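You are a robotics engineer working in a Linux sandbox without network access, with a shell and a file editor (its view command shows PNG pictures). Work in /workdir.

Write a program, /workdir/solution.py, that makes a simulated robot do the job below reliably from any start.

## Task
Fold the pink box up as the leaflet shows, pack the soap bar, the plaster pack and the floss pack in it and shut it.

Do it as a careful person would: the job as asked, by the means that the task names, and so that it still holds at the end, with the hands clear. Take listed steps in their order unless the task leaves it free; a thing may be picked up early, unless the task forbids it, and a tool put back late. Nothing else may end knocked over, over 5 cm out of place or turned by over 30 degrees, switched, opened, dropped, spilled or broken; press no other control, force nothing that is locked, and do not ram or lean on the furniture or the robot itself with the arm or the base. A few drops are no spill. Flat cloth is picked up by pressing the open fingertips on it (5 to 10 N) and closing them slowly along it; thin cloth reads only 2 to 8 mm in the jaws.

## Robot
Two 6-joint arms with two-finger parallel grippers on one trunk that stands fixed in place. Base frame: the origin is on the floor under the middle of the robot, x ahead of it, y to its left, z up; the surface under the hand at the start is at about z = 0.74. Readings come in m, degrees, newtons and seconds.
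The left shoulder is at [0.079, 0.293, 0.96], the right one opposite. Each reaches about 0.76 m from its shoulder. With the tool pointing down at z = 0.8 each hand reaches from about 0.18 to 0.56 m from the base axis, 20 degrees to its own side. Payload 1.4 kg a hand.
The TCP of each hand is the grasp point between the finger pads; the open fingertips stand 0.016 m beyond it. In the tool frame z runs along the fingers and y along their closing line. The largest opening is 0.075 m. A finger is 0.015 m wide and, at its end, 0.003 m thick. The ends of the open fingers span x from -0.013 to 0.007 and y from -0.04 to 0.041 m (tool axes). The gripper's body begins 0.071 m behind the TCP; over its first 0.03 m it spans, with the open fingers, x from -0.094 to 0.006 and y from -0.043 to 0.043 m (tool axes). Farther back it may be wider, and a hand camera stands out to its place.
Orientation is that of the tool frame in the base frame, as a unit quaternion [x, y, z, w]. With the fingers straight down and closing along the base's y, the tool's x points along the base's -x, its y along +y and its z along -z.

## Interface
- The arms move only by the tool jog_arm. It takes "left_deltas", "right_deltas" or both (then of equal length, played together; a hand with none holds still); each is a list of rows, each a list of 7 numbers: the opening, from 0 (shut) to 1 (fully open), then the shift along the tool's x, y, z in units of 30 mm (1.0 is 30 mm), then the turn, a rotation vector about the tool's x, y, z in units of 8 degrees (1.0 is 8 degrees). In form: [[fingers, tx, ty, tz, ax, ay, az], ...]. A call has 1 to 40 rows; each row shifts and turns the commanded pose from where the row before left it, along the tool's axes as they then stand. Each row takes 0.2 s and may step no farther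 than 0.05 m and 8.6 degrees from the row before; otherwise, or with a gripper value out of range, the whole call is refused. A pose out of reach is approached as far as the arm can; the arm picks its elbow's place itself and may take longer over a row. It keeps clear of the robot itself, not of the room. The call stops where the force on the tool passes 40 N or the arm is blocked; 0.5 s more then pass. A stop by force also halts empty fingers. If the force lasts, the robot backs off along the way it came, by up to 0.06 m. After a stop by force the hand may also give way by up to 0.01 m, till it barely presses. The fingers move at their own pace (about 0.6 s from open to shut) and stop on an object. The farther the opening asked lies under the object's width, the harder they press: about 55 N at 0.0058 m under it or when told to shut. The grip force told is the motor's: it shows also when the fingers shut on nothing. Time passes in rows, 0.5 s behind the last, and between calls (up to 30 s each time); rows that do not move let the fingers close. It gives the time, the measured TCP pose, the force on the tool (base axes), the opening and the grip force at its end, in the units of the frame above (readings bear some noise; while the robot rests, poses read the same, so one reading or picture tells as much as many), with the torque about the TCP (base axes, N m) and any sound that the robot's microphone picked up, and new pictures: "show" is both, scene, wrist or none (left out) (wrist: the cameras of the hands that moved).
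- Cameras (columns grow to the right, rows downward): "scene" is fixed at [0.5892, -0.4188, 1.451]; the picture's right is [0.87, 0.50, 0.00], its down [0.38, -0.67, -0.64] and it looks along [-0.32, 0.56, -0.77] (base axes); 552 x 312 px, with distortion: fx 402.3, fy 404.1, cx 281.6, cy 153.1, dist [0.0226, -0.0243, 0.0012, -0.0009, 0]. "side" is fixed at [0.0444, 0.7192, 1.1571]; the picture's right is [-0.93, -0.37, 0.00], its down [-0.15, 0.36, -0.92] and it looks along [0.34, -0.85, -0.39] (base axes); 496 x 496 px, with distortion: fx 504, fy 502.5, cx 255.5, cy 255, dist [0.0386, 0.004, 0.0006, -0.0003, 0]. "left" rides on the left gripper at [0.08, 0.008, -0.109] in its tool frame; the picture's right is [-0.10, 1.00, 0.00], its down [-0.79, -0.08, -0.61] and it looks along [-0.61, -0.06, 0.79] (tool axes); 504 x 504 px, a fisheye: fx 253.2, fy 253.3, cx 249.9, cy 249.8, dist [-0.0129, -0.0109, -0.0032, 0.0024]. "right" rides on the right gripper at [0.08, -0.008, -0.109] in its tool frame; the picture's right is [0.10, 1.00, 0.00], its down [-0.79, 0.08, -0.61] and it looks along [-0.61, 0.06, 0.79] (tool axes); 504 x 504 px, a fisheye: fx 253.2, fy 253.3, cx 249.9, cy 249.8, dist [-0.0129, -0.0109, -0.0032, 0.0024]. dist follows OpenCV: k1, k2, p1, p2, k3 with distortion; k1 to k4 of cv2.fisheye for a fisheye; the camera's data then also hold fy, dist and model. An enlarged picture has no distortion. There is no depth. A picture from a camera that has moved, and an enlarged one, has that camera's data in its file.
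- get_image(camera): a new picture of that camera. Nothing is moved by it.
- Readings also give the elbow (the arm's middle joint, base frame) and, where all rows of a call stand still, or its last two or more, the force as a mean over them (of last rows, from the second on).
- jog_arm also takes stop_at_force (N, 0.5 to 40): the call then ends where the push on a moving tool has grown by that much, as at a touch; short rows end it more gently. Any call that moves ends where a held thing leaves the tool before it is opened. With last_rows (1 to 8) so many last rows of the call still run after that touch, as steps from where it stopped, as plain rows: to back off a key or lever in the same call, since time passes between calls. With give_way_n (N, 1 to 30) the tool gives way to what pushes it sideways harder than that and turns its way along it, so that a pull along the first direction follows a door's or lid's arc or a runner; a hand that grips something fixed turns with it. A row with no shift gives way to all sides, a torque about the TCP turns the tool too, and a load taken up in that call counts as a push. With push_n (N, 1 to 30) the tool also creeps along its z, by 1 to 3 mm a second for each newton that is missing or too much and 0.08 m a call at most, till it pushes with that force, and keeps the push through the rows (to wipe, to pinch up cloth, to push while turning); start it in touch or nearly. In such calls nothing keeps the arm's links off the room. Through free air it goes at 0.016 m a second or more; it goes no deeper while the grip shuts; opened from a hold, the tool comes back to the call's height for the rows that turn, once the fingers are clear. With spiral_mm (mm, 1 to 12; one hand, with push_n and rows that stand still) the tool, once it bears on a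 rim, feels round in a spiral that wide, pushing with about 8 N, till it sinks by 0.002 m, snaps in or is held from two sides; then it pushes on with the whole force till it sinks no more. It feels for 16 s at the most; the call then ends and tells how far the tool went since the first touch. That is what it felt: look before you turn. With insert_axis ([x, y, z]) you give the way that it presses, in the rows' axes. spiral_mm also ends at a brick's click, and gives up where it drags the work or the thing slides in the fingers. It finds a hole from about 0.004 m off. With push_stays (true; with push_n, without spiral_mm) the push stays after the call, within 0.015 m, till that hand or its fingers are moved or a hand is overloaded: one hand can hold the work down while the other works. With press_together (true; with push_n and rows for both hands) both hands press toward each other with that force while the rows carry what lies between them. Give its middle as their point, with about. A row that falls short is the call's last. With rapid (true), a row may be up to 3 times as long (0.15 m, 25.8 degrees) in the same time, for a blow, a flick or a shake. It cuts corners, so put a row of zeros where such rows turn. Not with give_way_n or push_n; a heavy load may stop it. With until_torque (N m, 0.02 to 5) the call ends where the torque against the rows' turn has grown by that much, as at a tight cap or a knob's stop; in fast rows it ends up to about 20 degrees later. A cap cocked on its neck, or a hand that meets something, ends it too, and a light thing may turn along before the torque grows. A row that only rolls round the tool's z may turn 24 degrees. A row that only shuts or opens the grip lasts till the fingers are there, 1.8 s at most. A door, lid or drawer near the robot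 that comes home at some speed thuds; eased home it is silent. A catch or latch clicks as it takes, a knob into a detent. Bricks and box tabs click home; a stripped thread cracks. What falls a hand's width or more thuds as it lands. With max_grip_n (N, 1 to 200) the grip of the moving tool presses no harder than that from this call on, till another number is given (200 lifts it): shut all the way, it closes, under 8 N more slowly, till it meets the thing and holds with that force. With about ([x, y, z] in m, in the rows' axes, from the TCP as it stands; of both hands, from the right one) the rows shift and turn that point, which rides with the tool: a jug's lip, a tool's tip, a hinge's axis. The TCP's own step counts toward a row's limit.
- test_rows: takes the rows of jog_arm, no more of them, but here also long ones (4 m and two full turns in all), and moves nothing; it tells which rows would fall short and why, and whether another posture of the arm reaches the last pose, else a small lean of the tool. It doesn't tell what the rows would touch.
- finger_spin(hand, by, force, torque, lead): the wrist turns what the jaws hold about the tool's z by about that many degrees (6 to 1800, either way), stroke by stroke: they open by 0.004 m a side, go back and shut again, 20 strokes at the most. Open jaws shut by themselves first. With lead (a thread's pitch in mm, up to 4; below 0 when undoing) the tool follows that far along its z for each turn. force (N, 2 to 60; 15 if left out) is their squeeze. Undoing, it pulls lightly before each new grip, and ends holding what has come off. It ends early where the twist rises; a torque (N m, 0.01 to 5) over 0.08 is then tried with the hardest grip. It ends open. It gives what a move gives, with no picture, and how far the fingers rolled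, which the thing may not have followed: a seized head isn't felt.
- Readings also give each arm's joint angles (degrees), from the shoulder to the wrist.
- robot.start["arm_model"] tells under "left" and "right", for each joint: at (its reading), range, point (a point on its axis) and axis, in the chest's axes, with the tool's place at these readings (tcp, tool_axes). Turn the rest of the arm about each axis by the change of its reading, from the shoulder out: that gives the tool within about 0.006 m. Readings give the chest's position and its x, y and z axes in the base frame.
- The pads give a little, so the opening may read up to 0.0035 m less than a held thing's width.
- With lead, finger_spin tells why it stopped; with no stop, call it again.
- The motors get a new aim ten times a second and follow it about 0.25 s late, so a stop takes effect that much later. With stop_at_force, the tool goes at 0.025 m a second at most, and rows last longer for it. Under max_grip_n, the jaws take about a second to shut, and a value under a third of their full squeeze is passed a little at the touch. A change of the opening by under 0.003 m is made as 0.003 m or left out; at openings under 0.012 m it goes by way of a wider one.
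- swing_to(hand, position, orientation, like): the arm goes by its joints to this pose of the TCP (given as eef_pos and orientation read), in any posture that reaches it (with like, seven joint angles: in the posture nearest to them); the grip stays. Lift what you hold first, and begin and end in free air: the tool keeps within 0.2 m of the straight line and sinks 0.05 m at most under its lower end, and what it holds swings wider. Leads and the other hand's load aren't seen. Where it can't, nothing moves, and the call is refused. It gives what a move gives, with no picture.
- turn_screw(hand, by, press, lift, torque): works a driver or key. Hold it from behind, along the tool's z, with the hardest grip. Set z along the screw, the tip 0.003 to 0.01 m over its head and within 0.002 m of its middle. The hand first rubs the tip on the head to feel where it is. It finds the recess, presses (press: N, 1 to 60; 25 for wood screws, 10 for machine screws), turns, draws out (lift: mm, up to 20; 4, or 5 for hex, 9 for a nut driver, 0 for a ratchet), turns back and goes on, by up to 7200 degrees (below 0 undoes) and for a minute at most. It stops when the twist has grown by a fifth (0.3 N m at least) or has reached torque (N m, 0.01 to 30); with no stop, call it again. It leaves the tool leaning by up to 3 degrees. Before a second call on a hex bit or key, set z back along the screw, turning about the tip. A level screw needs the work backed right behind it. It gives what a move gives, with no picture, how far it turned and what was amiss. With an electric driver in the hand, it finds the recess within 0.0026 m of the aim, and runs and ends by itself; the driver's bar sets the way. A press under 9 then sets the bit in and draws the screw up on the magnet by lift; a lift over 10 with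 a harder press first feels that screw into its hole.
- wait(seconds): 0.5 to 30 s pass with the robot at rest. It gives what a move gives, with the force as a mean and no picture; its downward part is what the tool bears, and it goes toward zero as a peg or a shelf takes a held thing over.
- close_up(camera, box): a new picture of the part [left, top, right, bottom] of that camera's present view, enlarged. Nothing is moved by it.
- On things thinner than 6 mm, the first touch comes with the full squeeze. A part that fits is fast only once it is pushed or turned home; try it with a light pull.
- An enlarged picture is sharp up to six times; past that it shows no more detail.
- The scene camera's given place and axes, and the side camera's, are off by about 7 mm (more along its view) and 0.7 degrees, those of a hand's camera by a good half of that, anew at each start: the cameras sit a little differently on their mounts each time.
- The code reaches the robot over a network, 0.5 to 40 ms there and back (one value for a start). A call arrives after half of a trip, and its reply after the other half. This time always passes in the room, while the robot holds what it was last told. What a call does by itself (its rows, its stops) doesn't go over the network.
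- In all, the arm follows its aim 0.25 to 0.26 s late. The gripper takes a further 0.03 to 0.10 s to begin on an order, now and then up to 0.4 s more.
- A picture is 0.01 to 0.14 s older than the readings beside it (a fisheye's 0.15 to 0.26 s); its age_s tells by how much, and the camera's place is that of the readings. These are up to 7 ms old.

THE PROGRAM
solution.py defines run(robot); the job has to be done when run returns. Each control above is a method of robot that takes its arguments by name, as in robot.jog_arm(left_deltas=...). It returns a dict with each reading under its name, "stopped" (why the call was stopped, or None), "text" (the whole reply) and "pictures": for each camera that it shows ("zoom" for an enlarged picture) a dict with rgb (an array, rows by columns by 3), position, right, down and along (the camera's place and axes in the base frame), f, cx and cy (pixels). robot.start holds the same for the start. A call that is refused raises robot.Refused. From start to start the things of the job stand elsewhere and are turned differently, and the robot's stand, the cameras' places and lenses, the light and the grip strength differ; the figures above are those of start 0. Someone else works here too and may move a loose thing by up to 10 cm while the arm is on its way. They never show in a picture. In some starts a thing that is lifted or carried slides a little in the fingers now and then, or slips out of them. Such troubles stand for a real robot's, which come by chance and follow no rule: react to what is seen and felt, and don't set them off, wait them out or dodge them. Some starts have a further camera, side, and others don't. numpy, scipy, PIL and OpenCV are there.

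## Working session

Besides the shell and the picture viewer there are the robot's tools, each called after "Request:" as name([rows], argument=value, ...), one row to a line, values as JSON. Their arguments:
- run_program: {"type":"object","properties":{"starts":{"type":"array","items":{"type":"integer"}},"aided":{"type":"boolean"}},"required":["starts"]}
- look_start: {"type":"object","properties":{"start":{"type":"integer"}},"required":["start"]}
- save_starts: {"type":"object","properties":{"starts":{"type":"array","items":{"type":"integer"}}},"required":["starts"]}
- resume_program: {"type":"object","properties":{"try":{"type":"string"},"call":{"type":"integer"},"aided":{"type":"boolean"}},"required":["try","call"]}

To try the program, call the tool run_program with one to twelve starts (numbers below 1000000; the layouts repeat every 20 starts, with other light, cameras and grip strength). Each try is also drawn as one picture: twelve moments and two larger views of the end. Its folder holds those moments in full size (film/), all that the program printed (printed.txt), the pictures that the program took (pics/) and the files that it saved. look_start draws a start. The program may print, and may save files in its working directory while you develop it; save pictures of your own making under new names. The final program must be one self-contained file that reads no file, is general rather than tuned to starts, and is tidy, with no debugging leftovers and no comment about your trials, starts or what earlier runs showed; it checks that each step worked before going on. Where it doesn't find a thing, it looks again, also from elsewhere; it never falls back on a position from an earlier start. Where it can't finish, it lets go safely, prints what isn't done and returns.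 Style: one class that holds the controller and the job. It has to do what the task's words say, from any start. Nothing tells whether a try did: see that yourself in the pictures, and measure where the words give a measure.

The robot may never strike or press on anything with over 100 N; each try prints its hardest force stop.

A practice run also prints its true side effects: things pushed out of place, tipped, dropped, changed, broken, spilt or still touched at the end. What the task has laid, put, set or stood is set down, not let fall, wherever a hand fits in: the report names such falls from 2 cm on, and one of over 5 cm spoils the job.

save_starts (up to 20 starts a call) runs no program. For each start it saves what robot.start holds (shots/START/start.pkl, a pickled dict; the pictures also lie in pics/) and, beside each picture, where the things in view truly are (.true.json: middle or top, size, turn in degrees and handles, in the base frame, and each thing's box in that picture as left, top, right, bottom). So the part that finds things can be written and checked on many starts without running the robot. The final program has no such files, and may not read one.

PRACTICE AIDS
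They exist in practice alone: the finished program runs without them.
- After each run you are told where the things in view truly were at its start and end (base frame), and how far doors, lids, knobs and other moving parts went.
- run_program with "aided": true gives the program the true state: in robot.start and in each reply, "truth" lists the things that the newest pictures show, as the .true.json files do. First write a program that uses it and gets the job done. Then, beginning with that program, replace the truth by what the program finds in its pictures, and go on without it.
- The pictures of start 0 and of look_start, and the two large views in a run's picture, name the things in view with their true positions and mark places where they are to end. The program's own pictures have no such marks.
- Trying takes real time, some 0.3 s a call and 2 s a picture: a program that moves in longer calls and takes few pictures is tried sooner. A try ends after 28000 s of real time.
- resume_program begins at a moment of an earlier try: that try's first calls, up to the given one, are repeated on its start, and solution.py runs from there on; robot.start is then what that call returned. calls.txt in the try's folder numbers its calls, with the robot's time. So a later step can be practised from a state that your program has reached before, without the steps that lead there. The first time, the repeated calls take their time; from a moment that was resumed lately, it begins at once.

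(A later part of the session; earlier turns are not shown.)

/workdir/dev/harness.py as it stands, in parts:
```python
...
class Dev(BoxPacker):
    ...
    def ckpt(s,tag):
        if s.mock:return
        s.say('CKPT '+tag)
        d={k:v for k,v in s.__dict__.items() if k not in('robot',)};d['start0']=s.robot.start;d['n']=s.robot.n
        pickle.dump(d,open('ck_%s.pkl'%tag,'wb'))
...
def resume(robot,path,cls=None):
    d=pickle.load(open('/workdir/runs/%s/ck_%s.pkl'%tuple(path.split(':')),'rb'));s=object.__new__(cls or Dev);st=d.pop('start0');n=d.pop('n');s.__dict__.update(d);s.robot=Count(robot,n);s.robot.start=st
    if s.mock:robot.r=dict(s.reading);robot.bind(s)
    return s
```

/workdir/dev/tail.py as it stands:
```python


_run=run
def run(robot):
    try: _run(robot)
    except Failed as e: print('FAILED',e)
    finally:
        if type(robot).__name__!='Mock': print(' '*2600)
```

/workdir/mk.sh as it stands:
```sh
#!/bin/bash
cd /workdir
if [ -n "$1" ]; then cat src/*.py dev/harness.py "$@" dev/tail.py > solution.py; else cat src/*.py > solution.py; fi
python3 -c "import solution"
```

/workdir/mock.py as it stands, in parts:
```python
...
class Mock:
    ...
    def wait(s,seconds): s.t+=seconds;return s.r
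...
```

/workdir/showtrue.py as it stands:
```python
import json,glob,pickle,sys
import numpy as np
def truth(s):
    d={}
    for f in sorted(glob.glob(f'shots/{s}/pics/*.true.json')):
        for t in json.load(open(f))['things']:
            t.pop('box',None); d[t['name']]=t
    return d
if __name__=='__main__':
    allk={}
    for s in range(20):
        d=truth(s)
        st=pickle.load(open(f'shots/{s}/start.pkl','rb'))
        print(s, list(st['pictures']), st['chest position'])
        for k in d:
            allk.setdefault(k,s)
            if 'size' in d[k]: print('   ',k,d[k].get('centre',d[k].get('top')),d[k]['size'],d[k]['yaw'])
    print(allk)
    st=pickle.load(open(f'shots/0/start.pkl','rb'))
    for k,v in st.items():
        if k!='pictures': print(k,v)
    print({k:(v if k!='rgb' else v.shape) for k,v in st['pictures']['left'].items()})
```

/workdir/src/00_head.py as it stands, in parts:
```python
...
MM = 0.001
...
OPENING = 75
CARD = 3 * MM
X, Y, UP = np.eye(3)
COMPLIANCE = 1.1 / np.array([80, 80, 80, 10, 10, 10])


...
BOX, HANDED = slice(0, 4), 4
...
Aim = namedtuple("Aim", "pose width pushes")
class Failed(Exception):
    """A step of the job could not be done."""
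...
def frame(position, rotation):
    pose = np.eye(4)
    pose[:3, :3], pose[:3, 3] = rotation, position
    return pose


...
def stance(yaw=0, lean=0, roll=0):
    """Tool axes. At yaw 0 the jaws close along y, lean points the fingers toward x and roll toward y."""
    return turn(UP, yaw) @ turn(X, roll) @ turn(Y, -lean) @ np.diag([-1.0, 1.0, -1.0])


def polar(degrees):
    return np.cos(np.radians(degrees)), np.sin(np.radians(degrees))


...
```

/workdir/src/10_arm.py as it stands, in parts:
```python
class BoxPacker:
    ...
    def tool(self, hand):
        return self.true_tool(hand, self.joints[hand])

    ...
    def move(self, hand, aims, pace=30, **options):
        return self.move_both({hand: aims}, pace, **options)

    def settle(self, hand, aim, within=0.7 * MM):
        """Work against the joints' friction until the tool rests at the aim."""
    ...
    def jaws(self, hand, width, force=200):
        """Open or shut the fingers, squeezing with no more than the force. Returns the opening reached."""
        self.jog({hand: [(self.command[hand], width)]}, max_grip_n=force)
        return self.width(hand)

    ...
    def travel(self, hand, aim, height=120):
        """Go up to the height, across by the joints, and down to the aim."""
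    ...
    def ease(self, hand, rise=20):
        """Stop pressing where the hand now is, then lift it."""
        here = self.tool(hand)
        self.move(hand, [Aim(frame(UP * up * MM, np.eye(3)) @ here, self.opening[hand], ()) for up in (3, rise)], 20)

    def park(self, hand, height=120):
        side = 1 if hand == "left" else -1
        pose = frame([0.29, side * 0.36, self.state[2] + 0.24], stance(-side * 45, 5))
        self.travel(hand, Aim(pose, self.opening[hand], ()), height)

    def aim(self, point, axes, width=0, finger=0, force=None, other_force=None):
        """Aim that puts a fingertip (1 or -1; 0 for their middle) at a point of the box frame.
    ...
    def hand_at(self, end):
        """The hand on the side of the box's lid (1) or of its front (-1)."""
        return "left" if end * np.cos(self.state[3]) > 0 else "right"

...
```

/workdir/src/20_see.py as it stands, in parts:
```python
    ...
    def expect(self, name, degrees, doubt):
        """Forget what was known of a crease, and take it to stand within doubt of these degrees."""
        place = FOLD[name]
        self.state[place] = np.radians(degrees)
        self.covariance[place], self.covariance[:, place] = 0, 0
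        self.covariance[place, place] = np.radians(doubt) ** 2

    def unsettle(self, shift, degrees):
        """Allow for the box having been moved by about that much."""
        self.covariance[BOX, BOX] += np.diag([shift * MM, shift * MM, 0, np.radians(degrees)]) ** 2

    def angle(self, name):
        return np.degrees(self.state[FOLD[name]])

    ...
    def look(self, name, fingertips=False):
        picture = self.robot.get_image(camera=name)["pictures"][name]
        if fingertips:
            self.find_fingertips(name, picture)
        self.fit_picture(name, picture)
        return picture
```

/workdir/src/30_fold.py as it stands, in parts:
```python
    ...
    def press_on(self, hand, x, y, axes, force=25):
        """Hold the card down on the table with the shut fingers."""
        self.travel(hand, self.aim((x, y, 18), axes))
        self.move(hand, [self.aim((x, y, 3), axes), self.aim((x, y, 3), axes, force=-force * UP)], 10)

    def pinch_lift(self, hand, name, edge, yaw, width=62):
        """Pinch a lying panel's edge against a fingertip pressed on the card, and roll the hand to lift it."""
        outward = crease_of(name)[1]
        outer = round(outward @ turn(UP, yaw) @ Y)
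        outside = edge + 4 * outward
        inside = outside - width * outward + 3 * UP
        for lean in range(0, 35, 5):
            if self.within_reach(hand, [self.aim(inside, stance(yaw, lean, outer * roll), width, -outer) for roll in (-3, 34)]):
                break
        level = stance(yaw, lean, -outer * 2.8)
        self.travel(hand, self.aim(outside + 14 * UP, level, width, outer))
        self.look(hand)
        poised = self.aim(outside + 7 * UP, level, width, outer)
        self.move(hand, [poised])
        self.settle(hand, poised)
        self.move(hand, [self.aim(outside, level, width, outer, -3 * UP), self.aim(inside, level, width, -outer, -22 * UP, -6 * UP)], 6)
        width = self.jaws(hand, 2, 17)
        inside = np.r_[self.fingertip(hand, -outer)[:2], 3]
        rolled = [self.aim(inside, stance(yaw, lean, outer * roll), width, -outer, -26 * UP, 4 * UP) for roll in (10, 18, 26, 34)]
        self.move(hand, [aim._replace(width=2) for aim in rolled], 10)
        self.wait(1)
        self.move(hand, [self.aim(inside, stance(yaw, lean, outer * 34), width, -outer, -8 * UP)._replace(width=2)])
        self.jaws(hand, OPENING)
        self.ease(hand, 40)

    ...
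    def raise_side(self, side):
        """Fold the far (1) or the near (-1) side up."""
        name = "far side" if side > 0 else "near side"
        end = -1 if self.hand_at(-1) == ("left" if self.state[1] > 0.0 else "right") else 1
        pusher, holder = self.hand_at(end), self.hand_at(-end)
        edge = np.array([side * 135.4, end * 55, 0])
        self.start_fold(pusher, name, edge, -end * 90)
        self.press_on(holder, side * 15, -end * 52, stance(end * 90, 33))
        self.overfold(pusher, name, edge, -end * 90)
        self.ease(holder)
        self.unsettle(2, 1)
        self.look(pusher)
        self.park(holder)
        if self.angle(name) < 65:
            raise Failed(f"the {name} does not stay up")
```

```bash
cd /workdir; for d in $(ls -d runs/* | tail -2); do echo $d; grep -v '^ *$' $d/printed.txt | cut -c1-220; done
```

```text
runs/016_start5
   look #4 left calibrate: err[-9.6  0.4  0. ] 0.1 hand[-9.2 12.7 -7.1]
   look #6 left calibrate: err[-11.3  -0.6   0. ] 0.5 hand[-0.8 -0.3 -0.2]
   look #8 left calibrate: err[-13.   1.   0.] -0.3 hand[ 0.1  4.5 -2.4]
   look #10 left calibrate: err[-14.1   0.4   0. ] -0.5 hand[ 0.5 -0.1  1.5]
   look #12 left calibrate: err[-14.3  -0.4   0. ] -0.4 hand[ 0.2 -0.  -0.5]
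   look #15 right calibrate: err[-7.   3.4  0. ] 0.7 hand[-6.3  1.5 -2.2]
   look #17 right calibrate: err[-6.   3.5  0. ] 0.9 hand[1.5 0.9 0.7]
   look #19 right calibrate: err[-6.7  2.8  0. ] 0.8 hand[ 0.  -2.9 -1. ]
   look #21 right calibrate: err[-6.5  2.9  0. ] 0.9 hand[0.7 0.5 0.4]
   look #23 right calibrate: err[-6.3  3.1  0. ] 0.9 hand[-0.2  0.9 -0.3]
 37.9 #24 CKPT cal: box(329 -15 7.0 t0) 
 41.0 #25 pinch_lift: R[107.8 -52.5  18. ] w62.2 F[-3 -2  0] box(329 -15 7.0 t0) 
   look #26 right pinch_lift: err[-6.9  2.9  0. ] 0.8 hand[-1.   1.2  4.1]
 42.0 #27 pinch_lift: R[107.5 -53.4  10.2] w62.2 F[-3 -2  0] box(329 -15 7.0 t0) 
 42.7 #28 pinch_lift: R[108.7 -54.5   8.5] w62.2 F[-2 -3  0] box(329 -15 7.0 t0) 
 46.7 #29 pinch_lift: R[105.5 -53.    0.5] w62.2 F[ 1  1 31] box(329 -15 7.0 t0) 
 52.2 #30 jaws: R[104.6 -53.4   0.4] w57.3 F[ 0  1 30] box(330 -15 7.0 t0) 
 55.6 #31 pinch_lift: R[ 95.2 -53.4   8.8] w32.2 F[-1  1 21] box(328 -15 7.0 t0) FS12
 58.3 #33 pinch_lift: R[ 90.2 -53.2   5.6] w1.9 F[0 1 4] box(329 -15 7.0 t0) FS11
 59.4 #34 jaws: R[111.8 -50.1  25.9] w74.0 F[2 1 9] box(325 -14 6.0 t0) FS11
 61.1 #35 pinch_lift: R[112.2 -52.8  64.2] w74.7 F[0 0 1] box(325 -14 6.0 t0) FS11
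 63.6 #36 start_fold: R[ 97.2 -55.5  46.3] w74.7 F[0 0 0] box(325 -14 6.0 t0) FS11
   look #37 right start_fold: err[-5.4  2.9  0. ] 1.2 hand[ 1.  -0.1 -0.6]
 66.3 #38 pinch_lift: R[108.2 -55.4  16.9] w61.8 F[2 1 0] box(325 -14 6.0 t0) FS11
   look #39 right pinch_lift: err[-5.2  3.4  0. ] 1.2 hand[ 0.6  0.1 -0.7]
 67.2 #40 pinch_lift: R[108.2 -54.8  11.1] w61.8 F[-2 -2  1] box(325 -14 6.0 t0) FS11
 67.9 #41 pinch_lift: R[108.3 -54.9   7.8] w61.8 F[0 0 0] box(325 -14 6.0 t0) FS11
 68.7 #42 pinch_lift: R[108.4 -55.3   8.2] w61.8 F[0 0 0] box(325 -14 6.0 t0) FS11
 72.6 #43 pinch_lift: R[106.7 -54.5  -0.2] w61.8 F[-3  0 31] box(325 -14 6.0 t0) FS11
 78.1 #44 jaws: R[105.3 -55.3  -0.8] w55.9 F[-1  1 30] box(327 -14 7.0 t0) FS11
 80.9 #45 pinch_lift: R[ 99.  -53.9  12.7] w44.4 F[ 0 -1 22] box(325 -14 6.0 t0) FS48
 84.4 #47 pinch_lift: R[105.  -53.7  20.6] w37.7 F[ 1 -1  9] box(325 -14 6.0 t0) FS51
 85.4 #48 jaws: R[111.5 -53.1  26.2] w74.4 F[1 0 8] box(325 -14 6.0 t0) FS24
 86.9 #49 pinch_lift: R[111.3 -54.6  64.4] w75.1 F[ 0  0 -1] box(325 -14 6.0 t0) FS24
 89.5 #50 start_fold: R[ 97.  -55.5  46.3] w75.1 F[-1  0  0] box(325 -14 6.0 t0) FS24
   look #51 right start_fold: err[-5.1  2.8  0. ] 1.1 hand[ 0.5  0.2 -0.4]
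 93.0 #52 press_on: L[14.5 51.5 18.5] w0.0 F[0 0 1] box(325 -14 6.0 t0) FS24
 96.5 #53 press_on: L[ 4.6 56.5 -2.6] w0.0 F[ 1 -1 24] box(325 -14 6.0 t0) FS24
 98.2 #54 overfold: R[105.6 -54.5  13.1] w75.1 F[-2  1  1] box(325 -14 6.0 t0) FS24
   look #55 right overfold: err[-5.2  2.8  0. ] 1.1 hand[-0.1  0.4  0.7]
104.5 #56 overfold: R[ 26.3 -56.6  28.8] w75.1 F[ 3 -1  4] box(324 -13 6.0 t0) FS123
112.4 #58 overfold: R[ 72.1 -56.   38.6] w75.1 F[-2  0  0] box(324 -13 6.0 t0) FS71
114.3 #59 raise_side: L[ 5.2 58.  16.2] w0.0 F[1 0 0] box(324 -13 6.0 t0) FS71
   look #60 right raise_side: err[-5.4  3.2  0. ] 0.9 hand[0.6 0.  0. ]
117.6 #61 park: L[ 15.3 370.2 222. ] w0.0 F[ 0 -1  0] box(324 -13 6.0 t0) FS71
117.6 #61 CKPT side1: box(324 -13 6.0 t0) FS71
runs/016_start9
   look #4 left calibrate: err[-3.3  4.   0. ] -0.4 hand[-3.5  8.5 -5.5]
   look #6 left calibrate: err[-4.1  3.   0. ] 0.5 hand[-0.2 -0.2  0.1]
   look #8 left calibrate: err[-5.4  4.1  0. ] 0.1 hand[ 0.1  3.2 -1.4]
   look #10 left calibrate: err[-6.2  3.9  0. ] -0.1 hand[0.6 0.9 0.8]
   look #12 left calibrate: err[-5.5  2.7  0. ] 0.0 hand[ 1.8 -0.6 -0.3]
   look #15 right calibrate: err[2.8 8.7 0. ] 1.2 hand[-1.  11.9  3.5]
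   look #17 right calibrate: err[1.9 8.6 0. ] 0.9 hand[-0.8 -0.1  0.3]
   look #19 right calibrate: err[1.3 8.  0. ] 0.9 hand[ 0.1 -2.1 -0.6]
   look #21 right calibrate: err[1.7 8.1 0. ] 1.0 hand[ 0.3 -0.6 -0.5]
   look #23 right calibrate: err[2.3 8.9 0. ] 1.0 hand[ 1.1  1.  -0.4]
 38.0 #24 CKPT cal: box(413 -50 0.0 t0) 
 40.8 #25 pinch_lift: R[-107.9  -52.9   17.2] w61.6 F[ 0 -1  0] box(413 -50 0.0 t0) 
   look #26 right pinch_lift: err[2.9 8.6 0. ] 1.2 hand[-0.8 -0.8  0.4]
 41.6 #27 pinch_lift: R[-108.2  -52.7    9.5] w61.6 F[ 0 -1  1] box(413 -50 0.0 t0) 
 42.4 #28 pinch_lift: R[-108.5  -55.4    8.4] w61.6 F[0 0 1] box(413 -50 0.0 t0) 
 45.5 #29 pinch_lift: R[-113.7  -57.5   -0. ] w61.4 F[ 1  1 30] box(413 -50 0.0 t0) 
 51.0 #30 jaws: R[-114.3  -58.    -1. ] w57.3 F[-1  1 30] box(412 -50 0.0 t0) 
 54.0 #31 pinch_lift: R[-104.8  -54.    18.1] w49.9 F[-1  0 26] box(413 -50 0.0 t0) NS38
 56.4 #33 pinch_lift: R[-96.4 -52.4   8.6] w3.9 F[3 2 5] box(412 -50 0.0 t0) NS14
 57.5 #34 jaws: R[-119.3  -53.6   27.5] w74.3 F[-1  1 11] box(412 -50 0.0 t0) NS14
 59.1 #35 pinch_lift: R[-119.5  -52.8   65.3] w75.0 F[ 2  2 -1] box(412 -50 0.0 t0) NS14
 62.0 #36 start_fold: R[-97.9 -54.8  43.7] w75.0 F[1 0 0] box(412 -50 0.0 t0) NS14
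   look #37 right start_fold: err[3. 8. 0.] 0.9 hand[0.7 0.2 0.3]
 65.7 #38 press_on: L[-15.2  52.   17.8] w0.0 F[1 0 0] box(412 -50 0.0 t0) NS14
 69.5 #39 press_on: L[-22.1  56.8  -2.7] w0.0 F[ 0  1 24] box(412 -50 0.0 t0) NS14
 71.2 #40 overfold: R[-105.   -55.2    5.9] w75.0 F[-1  0  2] box(412 -50 0.0 t0) NS14
   look #41 right overfold: err[2.9 7.7 0. ] 0.9 hand[-0.5 -0.7 -0.1]
 77.7 #42 overfold: R[-18.8 -53.6  32.9] w75.0 F[-4 -1  6] box(412 -50 0.0 t0) NS136 nf-3 nb-3
 85.2 #44 overfold: R[-73.3 -54.8  37.6] w75.0 F[1 1 0] box(412 -50 0.0 t0) NS79 nf-1 nb-1
 87.3 #45 raise_side: L[-25.7  59.6  12.8] w0.0 F[-1  0 -1] box(412 -50 0.0 t0) NS79 nf-1 nb-1
   look #46 right raise_side: err[2. 8. 0.] 1.2 hand[ 0.2 -0.2 -0.1]
 91.0 #47 park: L[-117.3  403.8  224.4] w0.0 F[1 0 0] box(412 -50 0.0 t0) NS79 nf-1 nb-1
 91.0 #47 CKPT side1: box(412 -50 0.0 t0) NS79 nf-1 nb-1
```

```bash
cd /workdir; cat >> src/30_fold.py <<'E'

    def shift_box(self, hand, name, point, yaw, place):
        """Take a standing wall between the fingers and slide the box to a place (x, y, yaw)."""
        axes = stance(yaw, 10)
        self.travel(hand, self.aim(point + 35 * UP, axes, 40))
        self.move(hand, [self.aim(point, axes, 40)], 15)
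        if self.jaws(hand, 0, 20) < 0.5:
            raise Failed(f"the {name} is not between the fingers")
        start, path = self.state[[0, 1, 3]], []
        change = np.subtract(place, start)
        change[2] = (change[2] + np.pi) % (2 * np.pi) - np.pi
        for share in np.linspace(0, 1, 7):
            self.state[[0, 1, 3]] = start + share * change
            path.append(self.aim(point + 2 * UP, axes))
        self.move(hand, path + [self.aim(point, axes)], 12)
        self.jaws(hand, 40)
        self.move(hand, [self.aim(point + 45 * UP, axes, 40)], 20)
        self.unsettle(4, 2)
        self.expect(name, self.angle(name), 4)
        self.look(hand)

    def on_side(self, side, along, height):
        """The point of a side wall's plane at this height."""
        c, s = polar(self.angle("far side" if side > 0 else "near side"))
        return np.array([side * (86.5 + (height - 1.5) * c / s), along, height])

    def fold_sides(self):
        first = 1 if self.state[0] < 0.36 else -1
        hand = self.raise_side(first)
        end = 1 if hand == self.hand_at(1) else -1
        handed = np.sign(self.state[HANDED])
        place = max(0.34, self.state[0] - 0.09), -0.03 if handed > 0 else 0.07, 0 if handed > 0 else np.pi
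        self.shift_box(hand, "far side" if first > 0 else "near side", self.on_side(first, end * 20, 26), -end * 90, place)
        self.raise_side(-first)

    def fold_ear(self, hand, side, end):
        """Sweep an ear inward past square with the shut fingers."""
        name = f"{'far' if side > 0 else 'near'} {'back' if end > 0 else 'front'} ear"
        hinge, axes = self.on_side(side, end * 78.3, 27), stance(-end * 90, 28)

        def tip(angle, clear, push=0.0):
            c, s = polar(angle)
            along, ahead = np.array([-side * s, end * c, 0]), np.array([-side * c, -end * s, 0])
            return self.aim(hinge + 36 * along - clear * ahead, axes, force=push * ahead)

        self.travel(hand, tip(self.angle(name), 20), 80)
        self.move(hand, [tip(angle, 6, 2) for angle in np.r_[np.arange(self.angle(name), 145, 20), 155]], 8)
        self.wait(3)
        self.move(hand, [tip(135, 8), tip(110, 12)], 10)
        self.ease(hand, 55)
        self.expect(name, 75, 8)
        self.look(hand)

    def fold_ears(self, end):
        sweeper, holder = self.hand_at(end), self.hand_at(-end)
        self.press_on(holder, 0, -end * 45, stance(end * 90, 33), 15)
        for side in (1, -1):
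            self.fold_ear(sweeper, side, end)
        self.ease(holder)
        self.park(holder)
E
python3 - <<'E'
p='/workdir/src/30_fold.py';s=open(p).read()
s=s.replace('''            raise Failed(f"the {name} does not stay up")
''','''            raise Failed(f"the {name} does not stay up")
        return pusher
''')
s=s.replace('''        end = -1 if self.hand_at(-1) == ("left" if self.state[1] > 0.0 else "right") else 1
''','''        end = -1
''')
s=s.replace('''        self.move(hand, [self.aim(inside, stance(yaw, lean, outer * 34), width, -outer, -8 * UP)._replace(width=2)])
        self.jaws(hand, OPENING)
''','''        self.move(hand, [self.aim(inside + 2 * UP, stance(yaw, lean, outer * 34), width, -outer)._replace(width=2)])
        self.jaws(hand, width + 4)
''')
s=s.replace('top=140','top=148')
open(p,'w').write(s)
E
cat > dev/a2.py <<'E'
def run(robot):
    s=resume(robot,'016_start5:side1');s.verbose=2
    s.shift_box('right','far side',s.on_side(1,-20,26),90,(.34,-.03,0));s.ckpt('moved')
    s.raise_side(-1);s.ckpt('sides')
    s.fold_ears(1);s.ckpt('bears')
    s.fold_ears(-1);s.ckpt('ears')
    s.park('right');s.look('scene')
E
./mk.sh dev/a2.py; python3 mock.py 5
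```

```text
start 5
  near: t=23 pinch_lift: plate / rightroot1 2
  near: t=12 jaws: plate / rightroot1 7
  near: t=40 overfold: plate / rightroot1 2
  near: t=41 overfold: hands / leftroot-1 10
  near: t=78 fold_ear: hands / leftroot1 9
  mock time 122
```

```bash
cd /workdir; sed -i 's/(.34,-.03,0)/(.35,-.03,0)/' dev/a2.py; sed -i 's/max(0.34, self.state/max(0.35, self.state/' src/30_fold.py; ./mk.sh dev/a2.py; cat > last.sh <<'E'
#!/bin/bash
cd /workdir; for d in $(ls -d runs/* | tail -${1:-1}); do echo $d; grep -v '^ *$' $d/printed.txt | cut -c1-230; done; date
E
```

```text
(no output)
```

Request:
resume_program(try="016_start5", call=61, aided=true)

```text
start 5: the program ran to its end; ended at 258 s after 64 calls; force stops 0; side effects: none; picture: runs/017_start5/film.png
truly, at the start (base frame, m): pink box middle [0.329, -0.015, 0.741], turned 7.0 degrees; soap bar middle [0.549, 0.208, 0.75], turned 98.0 degrees; pink box inside top [0.329, -0.014, 0.743], turned 7.0 degrees; plaster pack middle [0.529, 0.059, 0.749], turned -75.0 degrees; floss pack middle [0.548, -0.097, 0.749], turned -102.0 degrees; pink box front wall middle [0.342, -0.121, 0.741], turned to -0.0 degrees (shut 90.0, open 0.0); pink box wall top middle [0.345, -0.149, 0.741], turned to -0.0 degrees (shut 90.0, open 0.0); pink box inner wall middle [0.349, -0.176, 0.741], turned to 0.0 degrees (shut 90.0, open 0.0); pink box left front ear middle [0.232, -0.136, 0.741], turned to -0.0 degrees (shut 90.0, open 0.0); pink box left side middle [0.219, -0.029, 0.741], turned to 0.0 degrees (shut 90.0, open 0.0); pink box right front ear middle [0.452, -0.109, 0.741], turned to -0.0 degrees (shut 90.0, open 0.0); pink box right side middle [0.439, -0.002, 0.741],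 turned to 0.0 degrees (shut 90.0, open 0.0); pink box back wall middle [0.316, 0.09, 0.741], turned to -0.0 degrees (shut 90.0, open 0.0); pink box lid middle [0.304, 0.19, 0.741], turned to 0.0 degrees (shut 90.0, open 0.0); pink box left back ear middle [0.206, 0.076, 0.741], turned to 0.0 degrees (shut 90.0, open 0.0); pink box left lid wing middle [0.203, 0.181, 0.741], turned to 0.0 degrees (shut 90.0, open 0.0)
truly, at the end (base frame, m): pink box middle [0.367, -0.033, 0.742], turned -1.0 degrees; soap bar middle [0.549, 0.208, 0.75], turned 98.0 degrees; pink box inside top [0.367, -0.032, 0.743], turned -1.0 degrees; plaster pack middle [0.529, 0.059, 0.749], turned -75.0 degrees; floss pack middle [0.548, -0.097, 0.749], turned -102.0 degrees; thread guard middle [0.287, -0.437, 0.762], turned 0.0 degrees; thread guard middle [0.373, -0.437, 0.756], turned 0.0 degrees; pink box lid flap middle [0.372, 0.27, 0.742], turned to 0.0 degrees (shut 90.0, open 0.0); guard board middle [0.33, -0.48, 0.752], turned -90.0 degrees; thread guard middle [0.287, -0.523, 0.762], turned 0.0 degrees; thread guard middle [0.373, -0.523, 0.756], turned 0.0 degrees; pink box left lid wing middle [0.269, 0.179, 0.742], turned to 0.0 degrees (shut 90.0, open 0.0); pink box inner wall middle [0.364, -0.195, 0.742], turned to 0.8 degrees (shut 90.0, open 0.0); pink box lid middle [0.37, 0.174, 0.742], turned to -0.0 degrees (shut 90.0, open 0.0); pink box left front ear middle [0.275, -0.139, 0.766], turned to 1.4 degrees (shut 90.0, open 0.0); spare wheel middle [0.49, -0.42, 0.752], turned 0.0 degrees
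truly, parts that move: pink box front wall turns from 90 (shut) to 0 (open) degrees: -0 at the start, -0 to 0.6 on the way, 0 at the end; pink box wall top turns from 90 (shut) to 0 (open) degrees: -0 at the start, -0 to 0.4 on the way, 0.4 at the end; pink box inner wall turns from 90 (shut) to 0 (open) degrees: 0 at the start, 0 to 0.8 on the way, 0.8 at the end; pink box left front ear turns from 90 (shut) to 0 (open) degrees: -0 at the start, -5.1 to 1.5 on the way, 1.4 at the end; pink box left side turns from 90 (shut) to 0 (open) degrees: 0 at the start, 0 to 137 on the way, 79.2 at the end; pink box right front ear turns from 90 (shut) to 0 (open) degrees: -0 at the start, -0 to 164.9 on the way, 94.3 at the end; pink box right side turns from 90 (shut) to 0 (open) degrees: 0 at the start, 0 to 123.9 on the way, 58.3 at the end; pink box back wall turns from 90 (shut) to 0 (open) degrees: -0 at the start, -0.1 to -0 on the way, 0 at the end
```

```bash
cd /workdir; ./last.sh
```

```text
runs/017_start5
119.6 #62 shift_box: R[ 94.4 -22.2  61.2] w40.3 F[0 0 1] box(324 -13 6.0 t0) FS71
120.7 #63 shift_box: R[ 94.7 -20.7  29.3] w40.3 F[0 0 0] box(324 -13 6.0 t0) FS71
124.2 #64 jaws: R[ 92.7 -22.2  26.9] w2.2 F[1 2 1] box(330 -13 6.0 t0) FS89
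126.4 #65 shift_box: R[ 93.  -20.1  26.8] w2.2 F[-1 -1  0] box(361 -33 -1.0 t0) FS89
127.3 #66 jaws: R[ 94.2 -19.3  26.1] w40.3 F[0 0 0] box(361 -33 -1.0 t0) FS71
128.4 #67 shift_box: R[ 92.8 -20.5  66.1] w40.3 F[-2 -1  0] box(361 -33 -1.0 t0) FS71
   look #68 right shift_box: err[-5.9  3.8  0. ] 1.1 hand[ 0.2 -0.4 -1.7]
128.4 #68 CKPT moved: box(361 -33 -1.0 t0) FS71
131.5 #69 pinch_lift: R[-108.7  -51.8   18.7] w61.8 F[0 0 0] box(361 -33 -1.0 t0) FS71
   look #70 right pinch_lift: err[-5.5  3.7  0. ] 1.1 hand[-0.  -1.   0.4]
132.4 #71 pinch_lift: R[-108.7  -52.8   10.7] w61.8 F[-1 -1  0] box(361 -33 -1.0 t0) FS71
133.1 #72 pinch_lift: R[-108.9  -55.2    8.1] w61.8 F[0 1 0] box(361 -33 -1.0 t0) FS71
135.8 #73 pinch_lift: R[-114.1  -56.6   -1. ] w61.8 F[ 0 -1 31] box(361 -33 -1.0 t0) FS71
141.4 #74 jaws: R[-111.8  -56.1   -0.6] w57.0 F[-2 -1 30] box(360 -33 -1.0 t0) FS71
144.5 #75 pinch_lift: R[-106.9  -53.7   17.6] w44.8 F[ 1  2 23] box(361 -33 -1.0 t0) FS71 NS36
147.7 #77 pinch_lift: R[-107.8  -54.4   21.9] w26.6 F[ 1  1 -1] box(362 -33 -1.0 t0) FS71 NS15
148.6 #78 jaws: R[-111.1  -55.2   26. ] w60.7 F[0 1 2] box(362 -33 0.0 t0) FS71 NS15
149.8 #79 pinch_lift: R[-111.5  -55.2   64.3] w60.7 F[ 1  0 -1] box(362 -33 0.0 t0) FS71 NS15
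152.7 #80 start_fold: R[-98.9 -55.3  44.2] w75.1 F[ 0  0 -1] box(362 -33 0.0 t0) FS71 NS15
   look #81 right start_fold: err[-5.5  2.8  0. ] 0.2 hand[ 0.8 -0.   0.2]
156.4 #82 press_on: L[-12.1  50.5  22.2] w0.0 F[0 0 2] box(362 -33 0.0 t0) FS71 NS15
159.9 #83 press_on: L[-24.   56.   -1.6] w0.0 F[-1 -2 25] box(362 -33 0.0 t0) FS71 NS15
161.7 #84 overfold: R[-105.1  -54.5    5.5] w75.1 F[0 0 1] box(362 -33 0.0 t0) FS71 NS15
   look #85 right overfold: err[-5.6  2.7  0. ] 0.2 hand[-0.4 -1.2 -0.4]
168.2 #86 overfold: R[-18.4 -52.8  30.2] w75.1 F[-3  0  6] box(363 -33 0.0 t0) FS71 NS137 nf-4 nb-4
175.7 #88 overfold: R[-73.  -56.2  38.1] w75.1 F[2 1 0] box(363 -33 0.0 t0) FS71 NS79 nf-1 nb-1
177.6 #89 raise_side: L[-24.9  58.9  14.9] w0.0 F[ 0  0 -1] box(363 -33 0.0 t0) FS71 NS79 nf-1 nb-1
   look #90 right raise_side: err[-6.1  2.4  0. ] 0.3 hand[0.5 0.5 0.5]
181.3 #91 park: L[-65.2 391.2 222.1] w0.0 F[ 1 -2  0] box(363 -33 0.0 t0) FS71 NS79 nf-1 nb-1
181.3 #91 CKPT sides: box(363 -33 0.0 t0) FS71 NS79 nf-1 nb-1
183.0 #92 press_on: R[ -0.3 -42.8  19.8] w0.0 F[1 1 0] box(363 -33 0.0 t0) FS71 NS79 nf-1 nb-1
185.4 #93 press_on: R[ -1.9 -46.8   2.3] w0.0 F[-2  1 18] box(363 -33 0.0 t0) FS71 NS79 nf-1 nb-1
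188.5 #94 fold_ear: L[117.2 115.4  29.3] w0.0 F[-1  0  0] box(363 -33 0.0 t0) FS71 NS79 nf-1 nb-1
193.3 #95 fold_ear: L[88.8 41.8 34.1] w0.0 F[-1  1  0] box(363 -33 0.0 t0) FS60 NS79 nf-1 fb164 nb-1
198.8 #97 fold_ear: L[56.2 77.3 24.8] w0.0 F[0 0 0] box(363 -33 0.0 t0) FS60 NS79 nf-1 fb110 nb-1
200.1 #98 fold_ear: L[55.7 78.9 77. ] w0.0 F[-1 -1 -1] box(363 -33 0.0 t0) FS60 NS79 nf-1 fb94 nb-1
   look #99 left fold_ear: err[-6.2  3.   0. ] 0.4 FS+11 fb-19 hand[-0.5 -1.2 -0.9]
202.2 #100 fold_ear: L[-111.7  112.8   28.5] w0.0 F[0 0 0] box(363 -33 0.0 t0) FS60 NS79 nf-1 fb94 nb-1
206.8 #101 fold_ear: L[-88.3  49.4  26.5] w0.0 F[0 0 1] box(363 -33 0.0 t0) FS60 NS103 nf-1 fb94
211.8 #103 fold_ear: L[-71.   70.2  27.6] w0.0 F[-2 -3  0] box(366 -33 -2.0 t0) FS60 NS121 nf-1 fb94
213.2 #104 fold_ear: L[-74.6  69.8  81.5] w0.0 F[ 1 -1  0] box(366 -33 -2.0 t0) FS60 NS79 nf-1 fb94 nb1
   look #105 left fold_ear: err[-7.6  2.6  0. ] 2.0 nb+74 hand[-1.1  0.8 -0.5]
214.8 #106 fold_ears: R[ -4.6 -46.7  21. ] w0.0 F[ 1  0 -1] box(366 -33 -2.0 t0) FS60 NS79 nf-1 fb94 nb1
217.8 #107 park: R[ -70.1 -328.7  224.4] w0.0 F[ 0  0 -1] box(366 -33 -2.0 t0) FS60 NS79 nf-1 fb94 nb1
217.8 #107 CKPT bears: box(366 -33 -2.0 t0) FS60 NS79 nf-1 fb94 nb1
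219.3 #108 press_on: L[-1.3 43.1 21.4] w0.0 F[0 0 0] box(366 -33 -2.0 t0) FS60 NS79 nf-1 fb94 nb1
222.1 #109 press_on: L[-5.6 47.2  1.1] w0.0 F[-2  1 15] box(366 -33 -2.0 t0) FS60 NS79 nf-1 fb94 nb1
224.7 #110 fold_ear: R[ 121.9 -114.6   29.7] w0.0 F[1 0 0] box(366 -33 -2.0 t0) FS60 NS79 nf-1 fb94 nb1
229.4 #111 fold_ear: R[ 94.8 -44.3  35.1] w0.0 F[-1  0  2] box(366 -33 -2.0 t0) FS58 NS79 ff165 nf-1 fb94 nb1
234.9 #113 fold_ear: R[ 61.8 -77.7  25.5] w0.0 F[0 0 0] box(366 -33 -2.0 t0) FS58 NS79 ff109 nf-1 fb94 nb1
236.2 #114 fold_ear: R[ 60.  -78.8  78.8] w0.0 F[ 0 -1 -1] box(366 -33 -2.0 t0) FS58 NS79 ff94 nf-1 fb94 nb1
   look #115 right fold_ear: err[-7.3  2.6  0. ] 1.9 ff-19 hand[-0.2  0.9 -0.8]
238.5 #116 fold_ear: R[-109.7 -112.2   28.4] w0.0 F[0 0 1] box(366 -33 -2.0 t0) FS58 NS79 ff94 nf-1 fb94 nb1
243.3 #117 fold_ear: R[-89.9 -50.4  25. ] w0.0 F[-2 -1  0] box(366 -33 -2.0 t0) FS58 NS100 ff94 nf2 fb94 nb1
248.5 #119 fold_ear: R[-74.  -72.6  26.2] w0.0 F[-2  2  1] box(367 -33 -1.0 t0) FS58 NS118 ff94 nf2 fb93 nb1
249.9 #120 fold_ear: R[-76.5 -72.   80.3] w0.0 F[-1  1 -1] box(367 -33 -1.0 t0) FS58 NS79 ff94 nf1 fb93 nb1
   look #121 right fold_ear: err[-7.8  2.8  0. ] 0.9 nf+89 hand[0.4 1.1 2. ]
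251.5 #122 fold_ears: L[-8.4 48.8 19. ] w0.0 F[ 1 -1 -1] box(367 -33 -1.0 t0) FS58 NS79 ff94 nf1 fb93 nb1
255.1 #123 park: L[-69.  390.8 221.2] w0.0 F[0 0 1] box(367 -33 -1.0 t0) FS58 NS79 ff94 nf1 fb93 nb1
255.1 #123 CKPT ears: box(367 -33 -1.0 t0) FS58 NS79 ff94 nf1 fb93 nb1
257.9 #124 park: R[ -70.2 -328.3  223. ] w0.0 F[ 0 -1  0] box(367 -33 -1.0 t0) FS58 NS79 ff94 nf1 fb93 nb1
   look #125 scene run: err[-6.9  1.9  0. ] 0.6 
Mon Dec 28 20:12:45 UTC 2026
```

```bash
cd /workdir; ls runs/017_start5 runs/017_start5/pics; cat mont.py; python3 mont.py 3 1 runs/017_start5/pics/*.png 2>&1 | tail -1
```

```text
runs/017_start5:
calls.txt
ck_bears.pkl
ck_ears.pkl
ck_moved.pkl
ck_sides.pkl
film
film.png
look_068.pkl
look_070.pkl
look_081.pkl
look_085.pkl
look_090.pkl
look_099.pkl
look_105.pkl
look_115.pkl
look_121.pkl
look_125.pkl
pics
printed.txt
solution.py

runs/017_start5/pics:
088_right.json
088_right.png
090_right.json
090_right.png
104_right.json
104_right.png
109_right.json
109_right.png
115_right.json
115_right.png
126_left.json
126_left.png
133_left.json
133_left.png
145_right.json
145_right.png
152_right.json
152_right.png
157_scene.json
157_scene.png
import cv2,sys,numpy as np
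def mont(files,out,cols=3,scale=1.0,label=True):
    ims=[]
    for f in files:
        im=cv2.imread(f) if isinstance(f,str) else f
        im=cv2.resize(im,None,fx=scale,fy=scale,interpolation=cv2.INTER_CUBIC if scale>1 else cv2.INTER_AREA)
        if label and isinstance(f,str): cv2.putText(im,f.split('/')[-1][:-4],(3,13),0,0.45,(0,255,255),1)
        ims.append(im)
    H=max(i.shape[0] for i in ims);W=max(i.shape[1] for i in ims)
    rows=(len(ims)+cols-1)//cols
    o=np.zeros((rows*H,cols*W,3),np.uint8)
    for k,i in enumerate(ims):
        r,c=divmod(k,cols);o[r*H:r*H+i.shape[0],c*W:c*W+i.shape[1]]=i
    cv2.imwrite(out,o)
if __name__=='__main__':
    mont(sys.argv[3:],'pics/m.png',int(sys.argv[1]),float(sys.argv[2]))
```

```bash
cd /workdir; P=runs/017_start5/pics; python3 mont.py 2 1 $P/126_left.png $P/133_left.png $P/152_right.png $P/157_scene.png
```

```text
(no output)
```

View /workdir/pics/m.png

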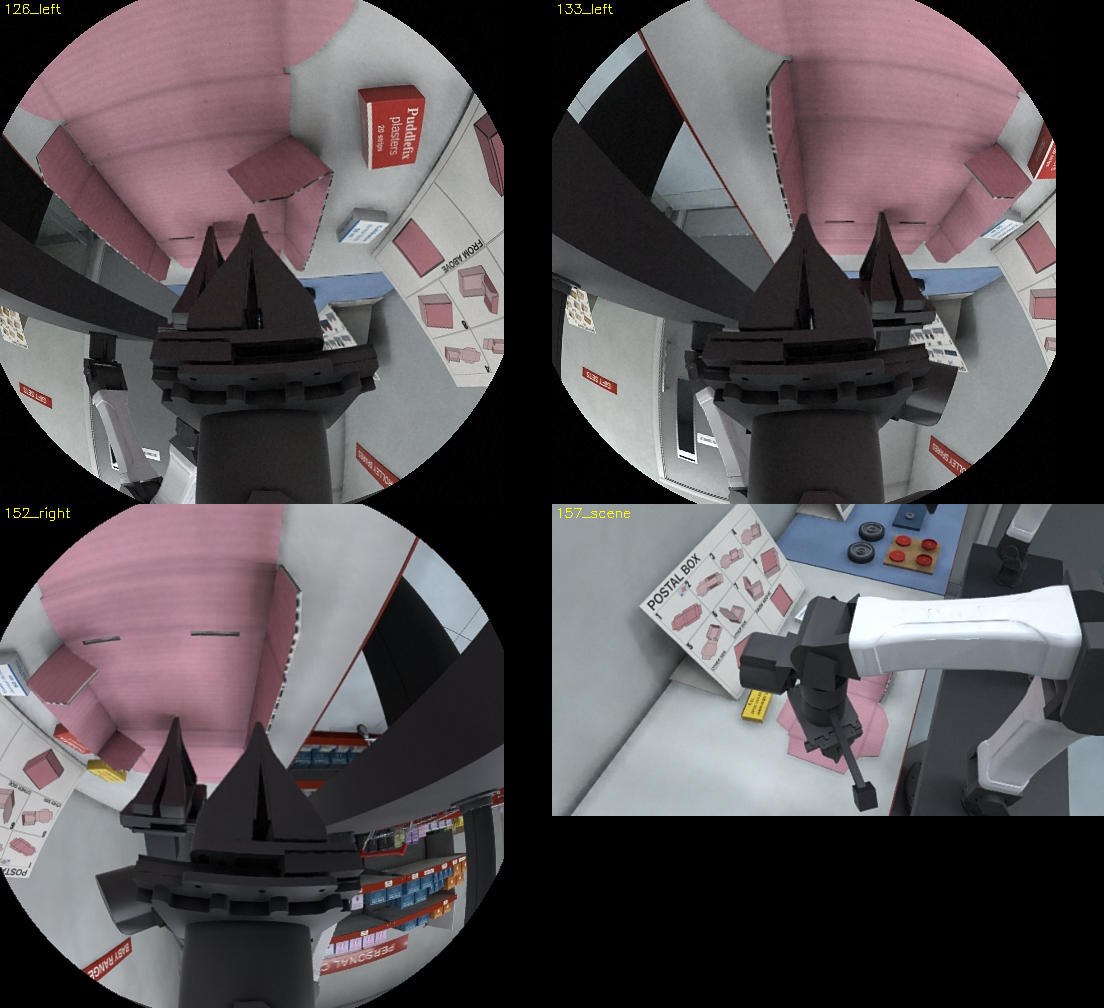

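```bash
cd /workdir; python3 - <<'E'
p='/workdir/src/30_fold.py';s=open(p).read()
a=s.index('    def shift_box(');s=s[:a]+'''    def on_side(self, side, along, height):
        """The point of a side wall's plane at this height."""
        c, s = polar(self.angle(SIDE[side] + " side"))
        return np.array([side * (86.5 + (height - 1.5) * c / s), along, height])

    def grip_wall(self, hand, point, axes, force=25):
        """Take a standing wall between the fingers."""
        self.travel(hand, self.aim(point - 35 * axes[:, 2], axes, 36))
        self.move(hand, [self.aim(point, axes, 36)], 15)
        self.settle(hand, self.aim(point, axes, 36), 1.5 * MM)
        if self.jaws(hand, 0, force) < 0.8:
            raise Failed("the wall is not between the fingers")

    def grip_side(self, hand, side, end, along, lean):
        point, axes = self.on_side(side, end * along, 24), stance(-end * 90, lean, -end * side * (88 - self.angle(SIDE[side] + " side")))
        self.grip_wall(hand, point, axes)
        return point, axes

    def let_go(self, hand, width=36, back=45):
        """Open the fingers and draw them back along their length."""
        self.jaws(hand, width)
        self.move(hand, [Aim(self.tool(hand) @ frame(-back * MM * UP, np.eye(3)), width, ())], 20)

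    def slide_box(self, hand, point, axes, place):
        """Slide the box, which the hand holds at the point, to a place (x, y, yaw)."""
        start, path = self.state[[0, 1, 3]], []
        change = np.subtract(place, start)
        change[2] = (change[2] + np.pi) % (2 * np.pi) - np.pi
        for share in np.linspace(0, 1, 7):
            self.state[[0, 1, 3]] = start + share * change
            path.append(self.aim(point + 2 * UP, axes))
        self.move(hand, path + [self.aim(point, axes)], 12)
        self.unsettle(4, 2)

    def fold_sides(self):
        first = 1 if self.state[0] < 0.36 else -1
        hand = self.raise_side(first)
        end = 1 if hand == self.hand_at(1) else -1
        handed = np.sign(self.state[HANDED])
        place = max(0.35, self.state[0] - 0.09), -0.03 if handed > 0 else 0.07, 0 if handed > 0 else np.pi
        self.slide_box(hand, *self.grip_side(hand, first, end, 20, 10), place)
        self.let_go(hand)
        self.look(hand)
        self.raise_side(-first)

    def fold_ear(self, side, end):
        """Sweep an ear inward past square with the shut fingers, while the other hand holds its wall."""
        name = f"{SIDE[side]} {END[end]} ear"
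        sweeper, holder = self.hand_at(end), self.hand_at(-end)
        hinge, axes = self.on_side(side, end * 78.3, 27), stance(-end * 90, 28)

        def tip(angle, clear, push=0.0):
            c, s = polar(angle)
            along, ahead = np.array([-side * s, end * c, 0]), np.array([-side * c, -end * s, 0])
            return self.aim(hinge + 38 * along - clear * ahead, axes, force=push * ahead)

        self.travel(sweeper, tip(self.angle(name), 22), 80)
        self.grip_side(holder, side, -end, 48, 30)
        self.move(sweeper, [tip(angle, 6, 1.5) for angle in np.r_[np.arange(self.angle(name), 145, 20), 152]], 8)
        self.wait(3)
        self.move(sweeper, [tip(135, 8), tip(110, 12)], 10)
        self.ease(sweeper, 55)
        self.let_go(holder)
        self.expect(name, 85, 10)
        self.unsettle(2, 1)
        self.look(sweeper)

    def fold_ears(self):
        for side in (1, -1):
            for end in (1, -1):
                self.fold_ear(side, end)
'''
s=s.replace('name = "far side" if side > 0 else "near side"','name = SIDE[side] + " side"')
open(p,'w').write(s)
p='/workdir/src/00_head.py';s=open(p).read()
s=s.replace('''X, Y, UP = np.eye(3)
''','''X, Y, UP = np.eye(3)
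SIDE, END = {1: "far", -1: "near"}, {1: "back", -1: "front"}
''')
open(p,'w').write(s)
E
cat > dev/a2.py <<'E'
def run(robot):
    s=resume(robot,'017_start5:sides');s.verbose=2
    s.fold_ears();s.ckpt('ears')
E
./mk.sh dev/a2.py; python3 mock.py 5
```

```text
start 5
  near: t=46 fold_ear: hands / leftroot-1 -4
  mock time 71
```

```bash
cd /workdir; sed -i 's/self.grip_side(holder, side, -end, 48, 30)/self.grip_side(holder, side, -end, 52, 34)/; s/self.on_side(side, end \* 78.3, 27), stance(-end \* 90, 28)/self.on_side(side, end * 78.3, 27), stance(-end * 90, 33)/' src/30_fold.py; ./mk.sh dev/a2.py; python3 mock.py 5
```

```text
start 5
  mock time 71
```

Request:
resume_program(try="017_start5", call=91, aided=true)

```text
start 5: the program ran to its end; ended at 269 s after 46 calls; force stops 0; side effects: none; picture: runs/018_start5/film.png
truly, at the start (base frame, m): pink box middle [0.329, -0.015, 0.741], turned 7.0 degrees; soap bar middle [0.549, 0.208, 0.75], turned 98.0 degrees; pink box inside top [0.329, -0.014, 0.743], turned 7.0 degrees; plaster pack middle [0.529, 0.059, 0.749], turned -75.0 degrees; floss pack middle [0.548, -0.097, 0.749], turned -102.0 degrees; pink box front wall middle [0.342, -0.121, 0.741], turned to -0.0 degrees (shut 90.0, open 0.0); pink box wall top middle [0.345, -0.149, 0.741], turned to -0.0 degrees (shut 90.0, open 0.0); pink box inner wall middle [0.349, -0.176, 0.741], turned to 0.0 degrees (shut 90.0, open 0.0); pink box left front ear middle [0.232, -0.136, 0.741], turned to -0.0 degrees (shut 90.0, open 0.0); pink box left side middle [0.219, -0.029, 0.741], turned to 0.0 degrees (shut 90.0, open 0.0); pink box right front ear middle [0.452, -0.109, 0.741], turned to -0.0 degrees (shut 90.0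, open 0.0); pink box right side middle [0.439, -0.002, 0.741], turned to 0.0 degrees (shut 90.0, open 0.0); pink box back wall middle [0.316, 0.09, 0.741], turned to -0.0 degrees (shut 90.0, open 0.0); pink box lid middle [0.304, 0.19, 0.741], turned to 0.0 degrees (shut 90.0, open 0.0); pink box left back ear middle [0.206, 0.076, 0.741], turned to 0.0 degrees (shut 90.0, open 0.0); pink box left lid wing middle [0.203, 0.181, 0.741], turned to 0.0 degrees (shut 90.0, open 0.0)
truly, at the end (base frame, m): pink box middle [0.371, -0.03, 0.742], turned 0.0 degrees; soap bar middle [0.549, 0.208, 0.75], turned 98.0 degrees; pink box inside top [0.371, -0.028, 0.743], turned 0.0 degrees; plaster pack middle [0.529, 0.059, 0.749], turned -75.0 degrees; floss pack middle [0.548, -0.097, 0.749], turned -102.0 degrees; pink box left back ear middle [0.308, 0.049, 0.771], turned to 89.3 degrees (shut 90.0, open 0.0); pink box left front ear middle [0.309, -0.105, 0.771], turned to 96.5 degrees (shut 90.0, open 0.0); pink box left side middle [0.28, -0.03, 0.766], turned to 79.7 degrees (shut 90.0, open 0.0); pink box front wall middle [0.371, -0.136, 0.742], turned to 0.6 degrees (shut 90.0, open 0.0); pink box wall top middle [0.37, -0.164, 0.742], turned to -0.0 degrees (shut 90.0, open 0.0); pink box back wall middle [0.372, 0.076, 0.742], turned to -0.0 degrees (shut 90.0, open 0.0); pink box inner wall middle [0.37, -0.192, 0.742], turned to -0.0 degrees (shut 90.0, open 0.0); pink box right front ear middle [0.437, -0.108, 0.774], turned to 90.8 degrees (shut 90.0, open 0.0); pink box left lid wing middle [0.272, 0.181, 0.742], turned to 0.0 degrees (shut 90.0, open 0.0); pink box right back ear middle [0.44, 0.051, 0.773], turned to 83.4 degrees (shut 90.0, open 0.0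); pink box lid middle [0.372, 0.177, 0.741], turned to 0.0 degrees (shut 90.0, open 0.0)
truly, parts that move: pink box front wall turns from 90 (shut) to 0 (open) degrees: -0 at the start, -0 to 0.6 on the way, 0.6 at the end; pink box wall top turns from 90 (shut) to 0 (open) degrees: -0 at the start, -0 to -0 on the way, -0 at the end; pink box inner wall turns from 90 (shut) to 0 (open) degrees: 0 at the start, 0 to 0 on the way, -0 at the end; pink box left front ear turns from 90 (shut) to 0 (open) degrees: -0 at the start, -5.1 to 168.7 on the way, 96.5 at the end; pink box left side turns from 90 (shut) to 0 (open) degrees: 0 at the start, 0 to 137 on the way, 79.7 at the end; pink box right front ear turns from 90 (shut) to 0 (open) degrees: -0 at the start, -0 to 159 on the way, 90.8 at the end; pink box right side turns from 90 (shut) to 0 (open) degrees: 0 at the start, 0 to 89.3 on the way, 71.6 at the end; pink box back wall turns from 90 (shut) to 0 (open) degrees: -0 at the start, -0.7 to 0.4 on the way, -0 at the end
```

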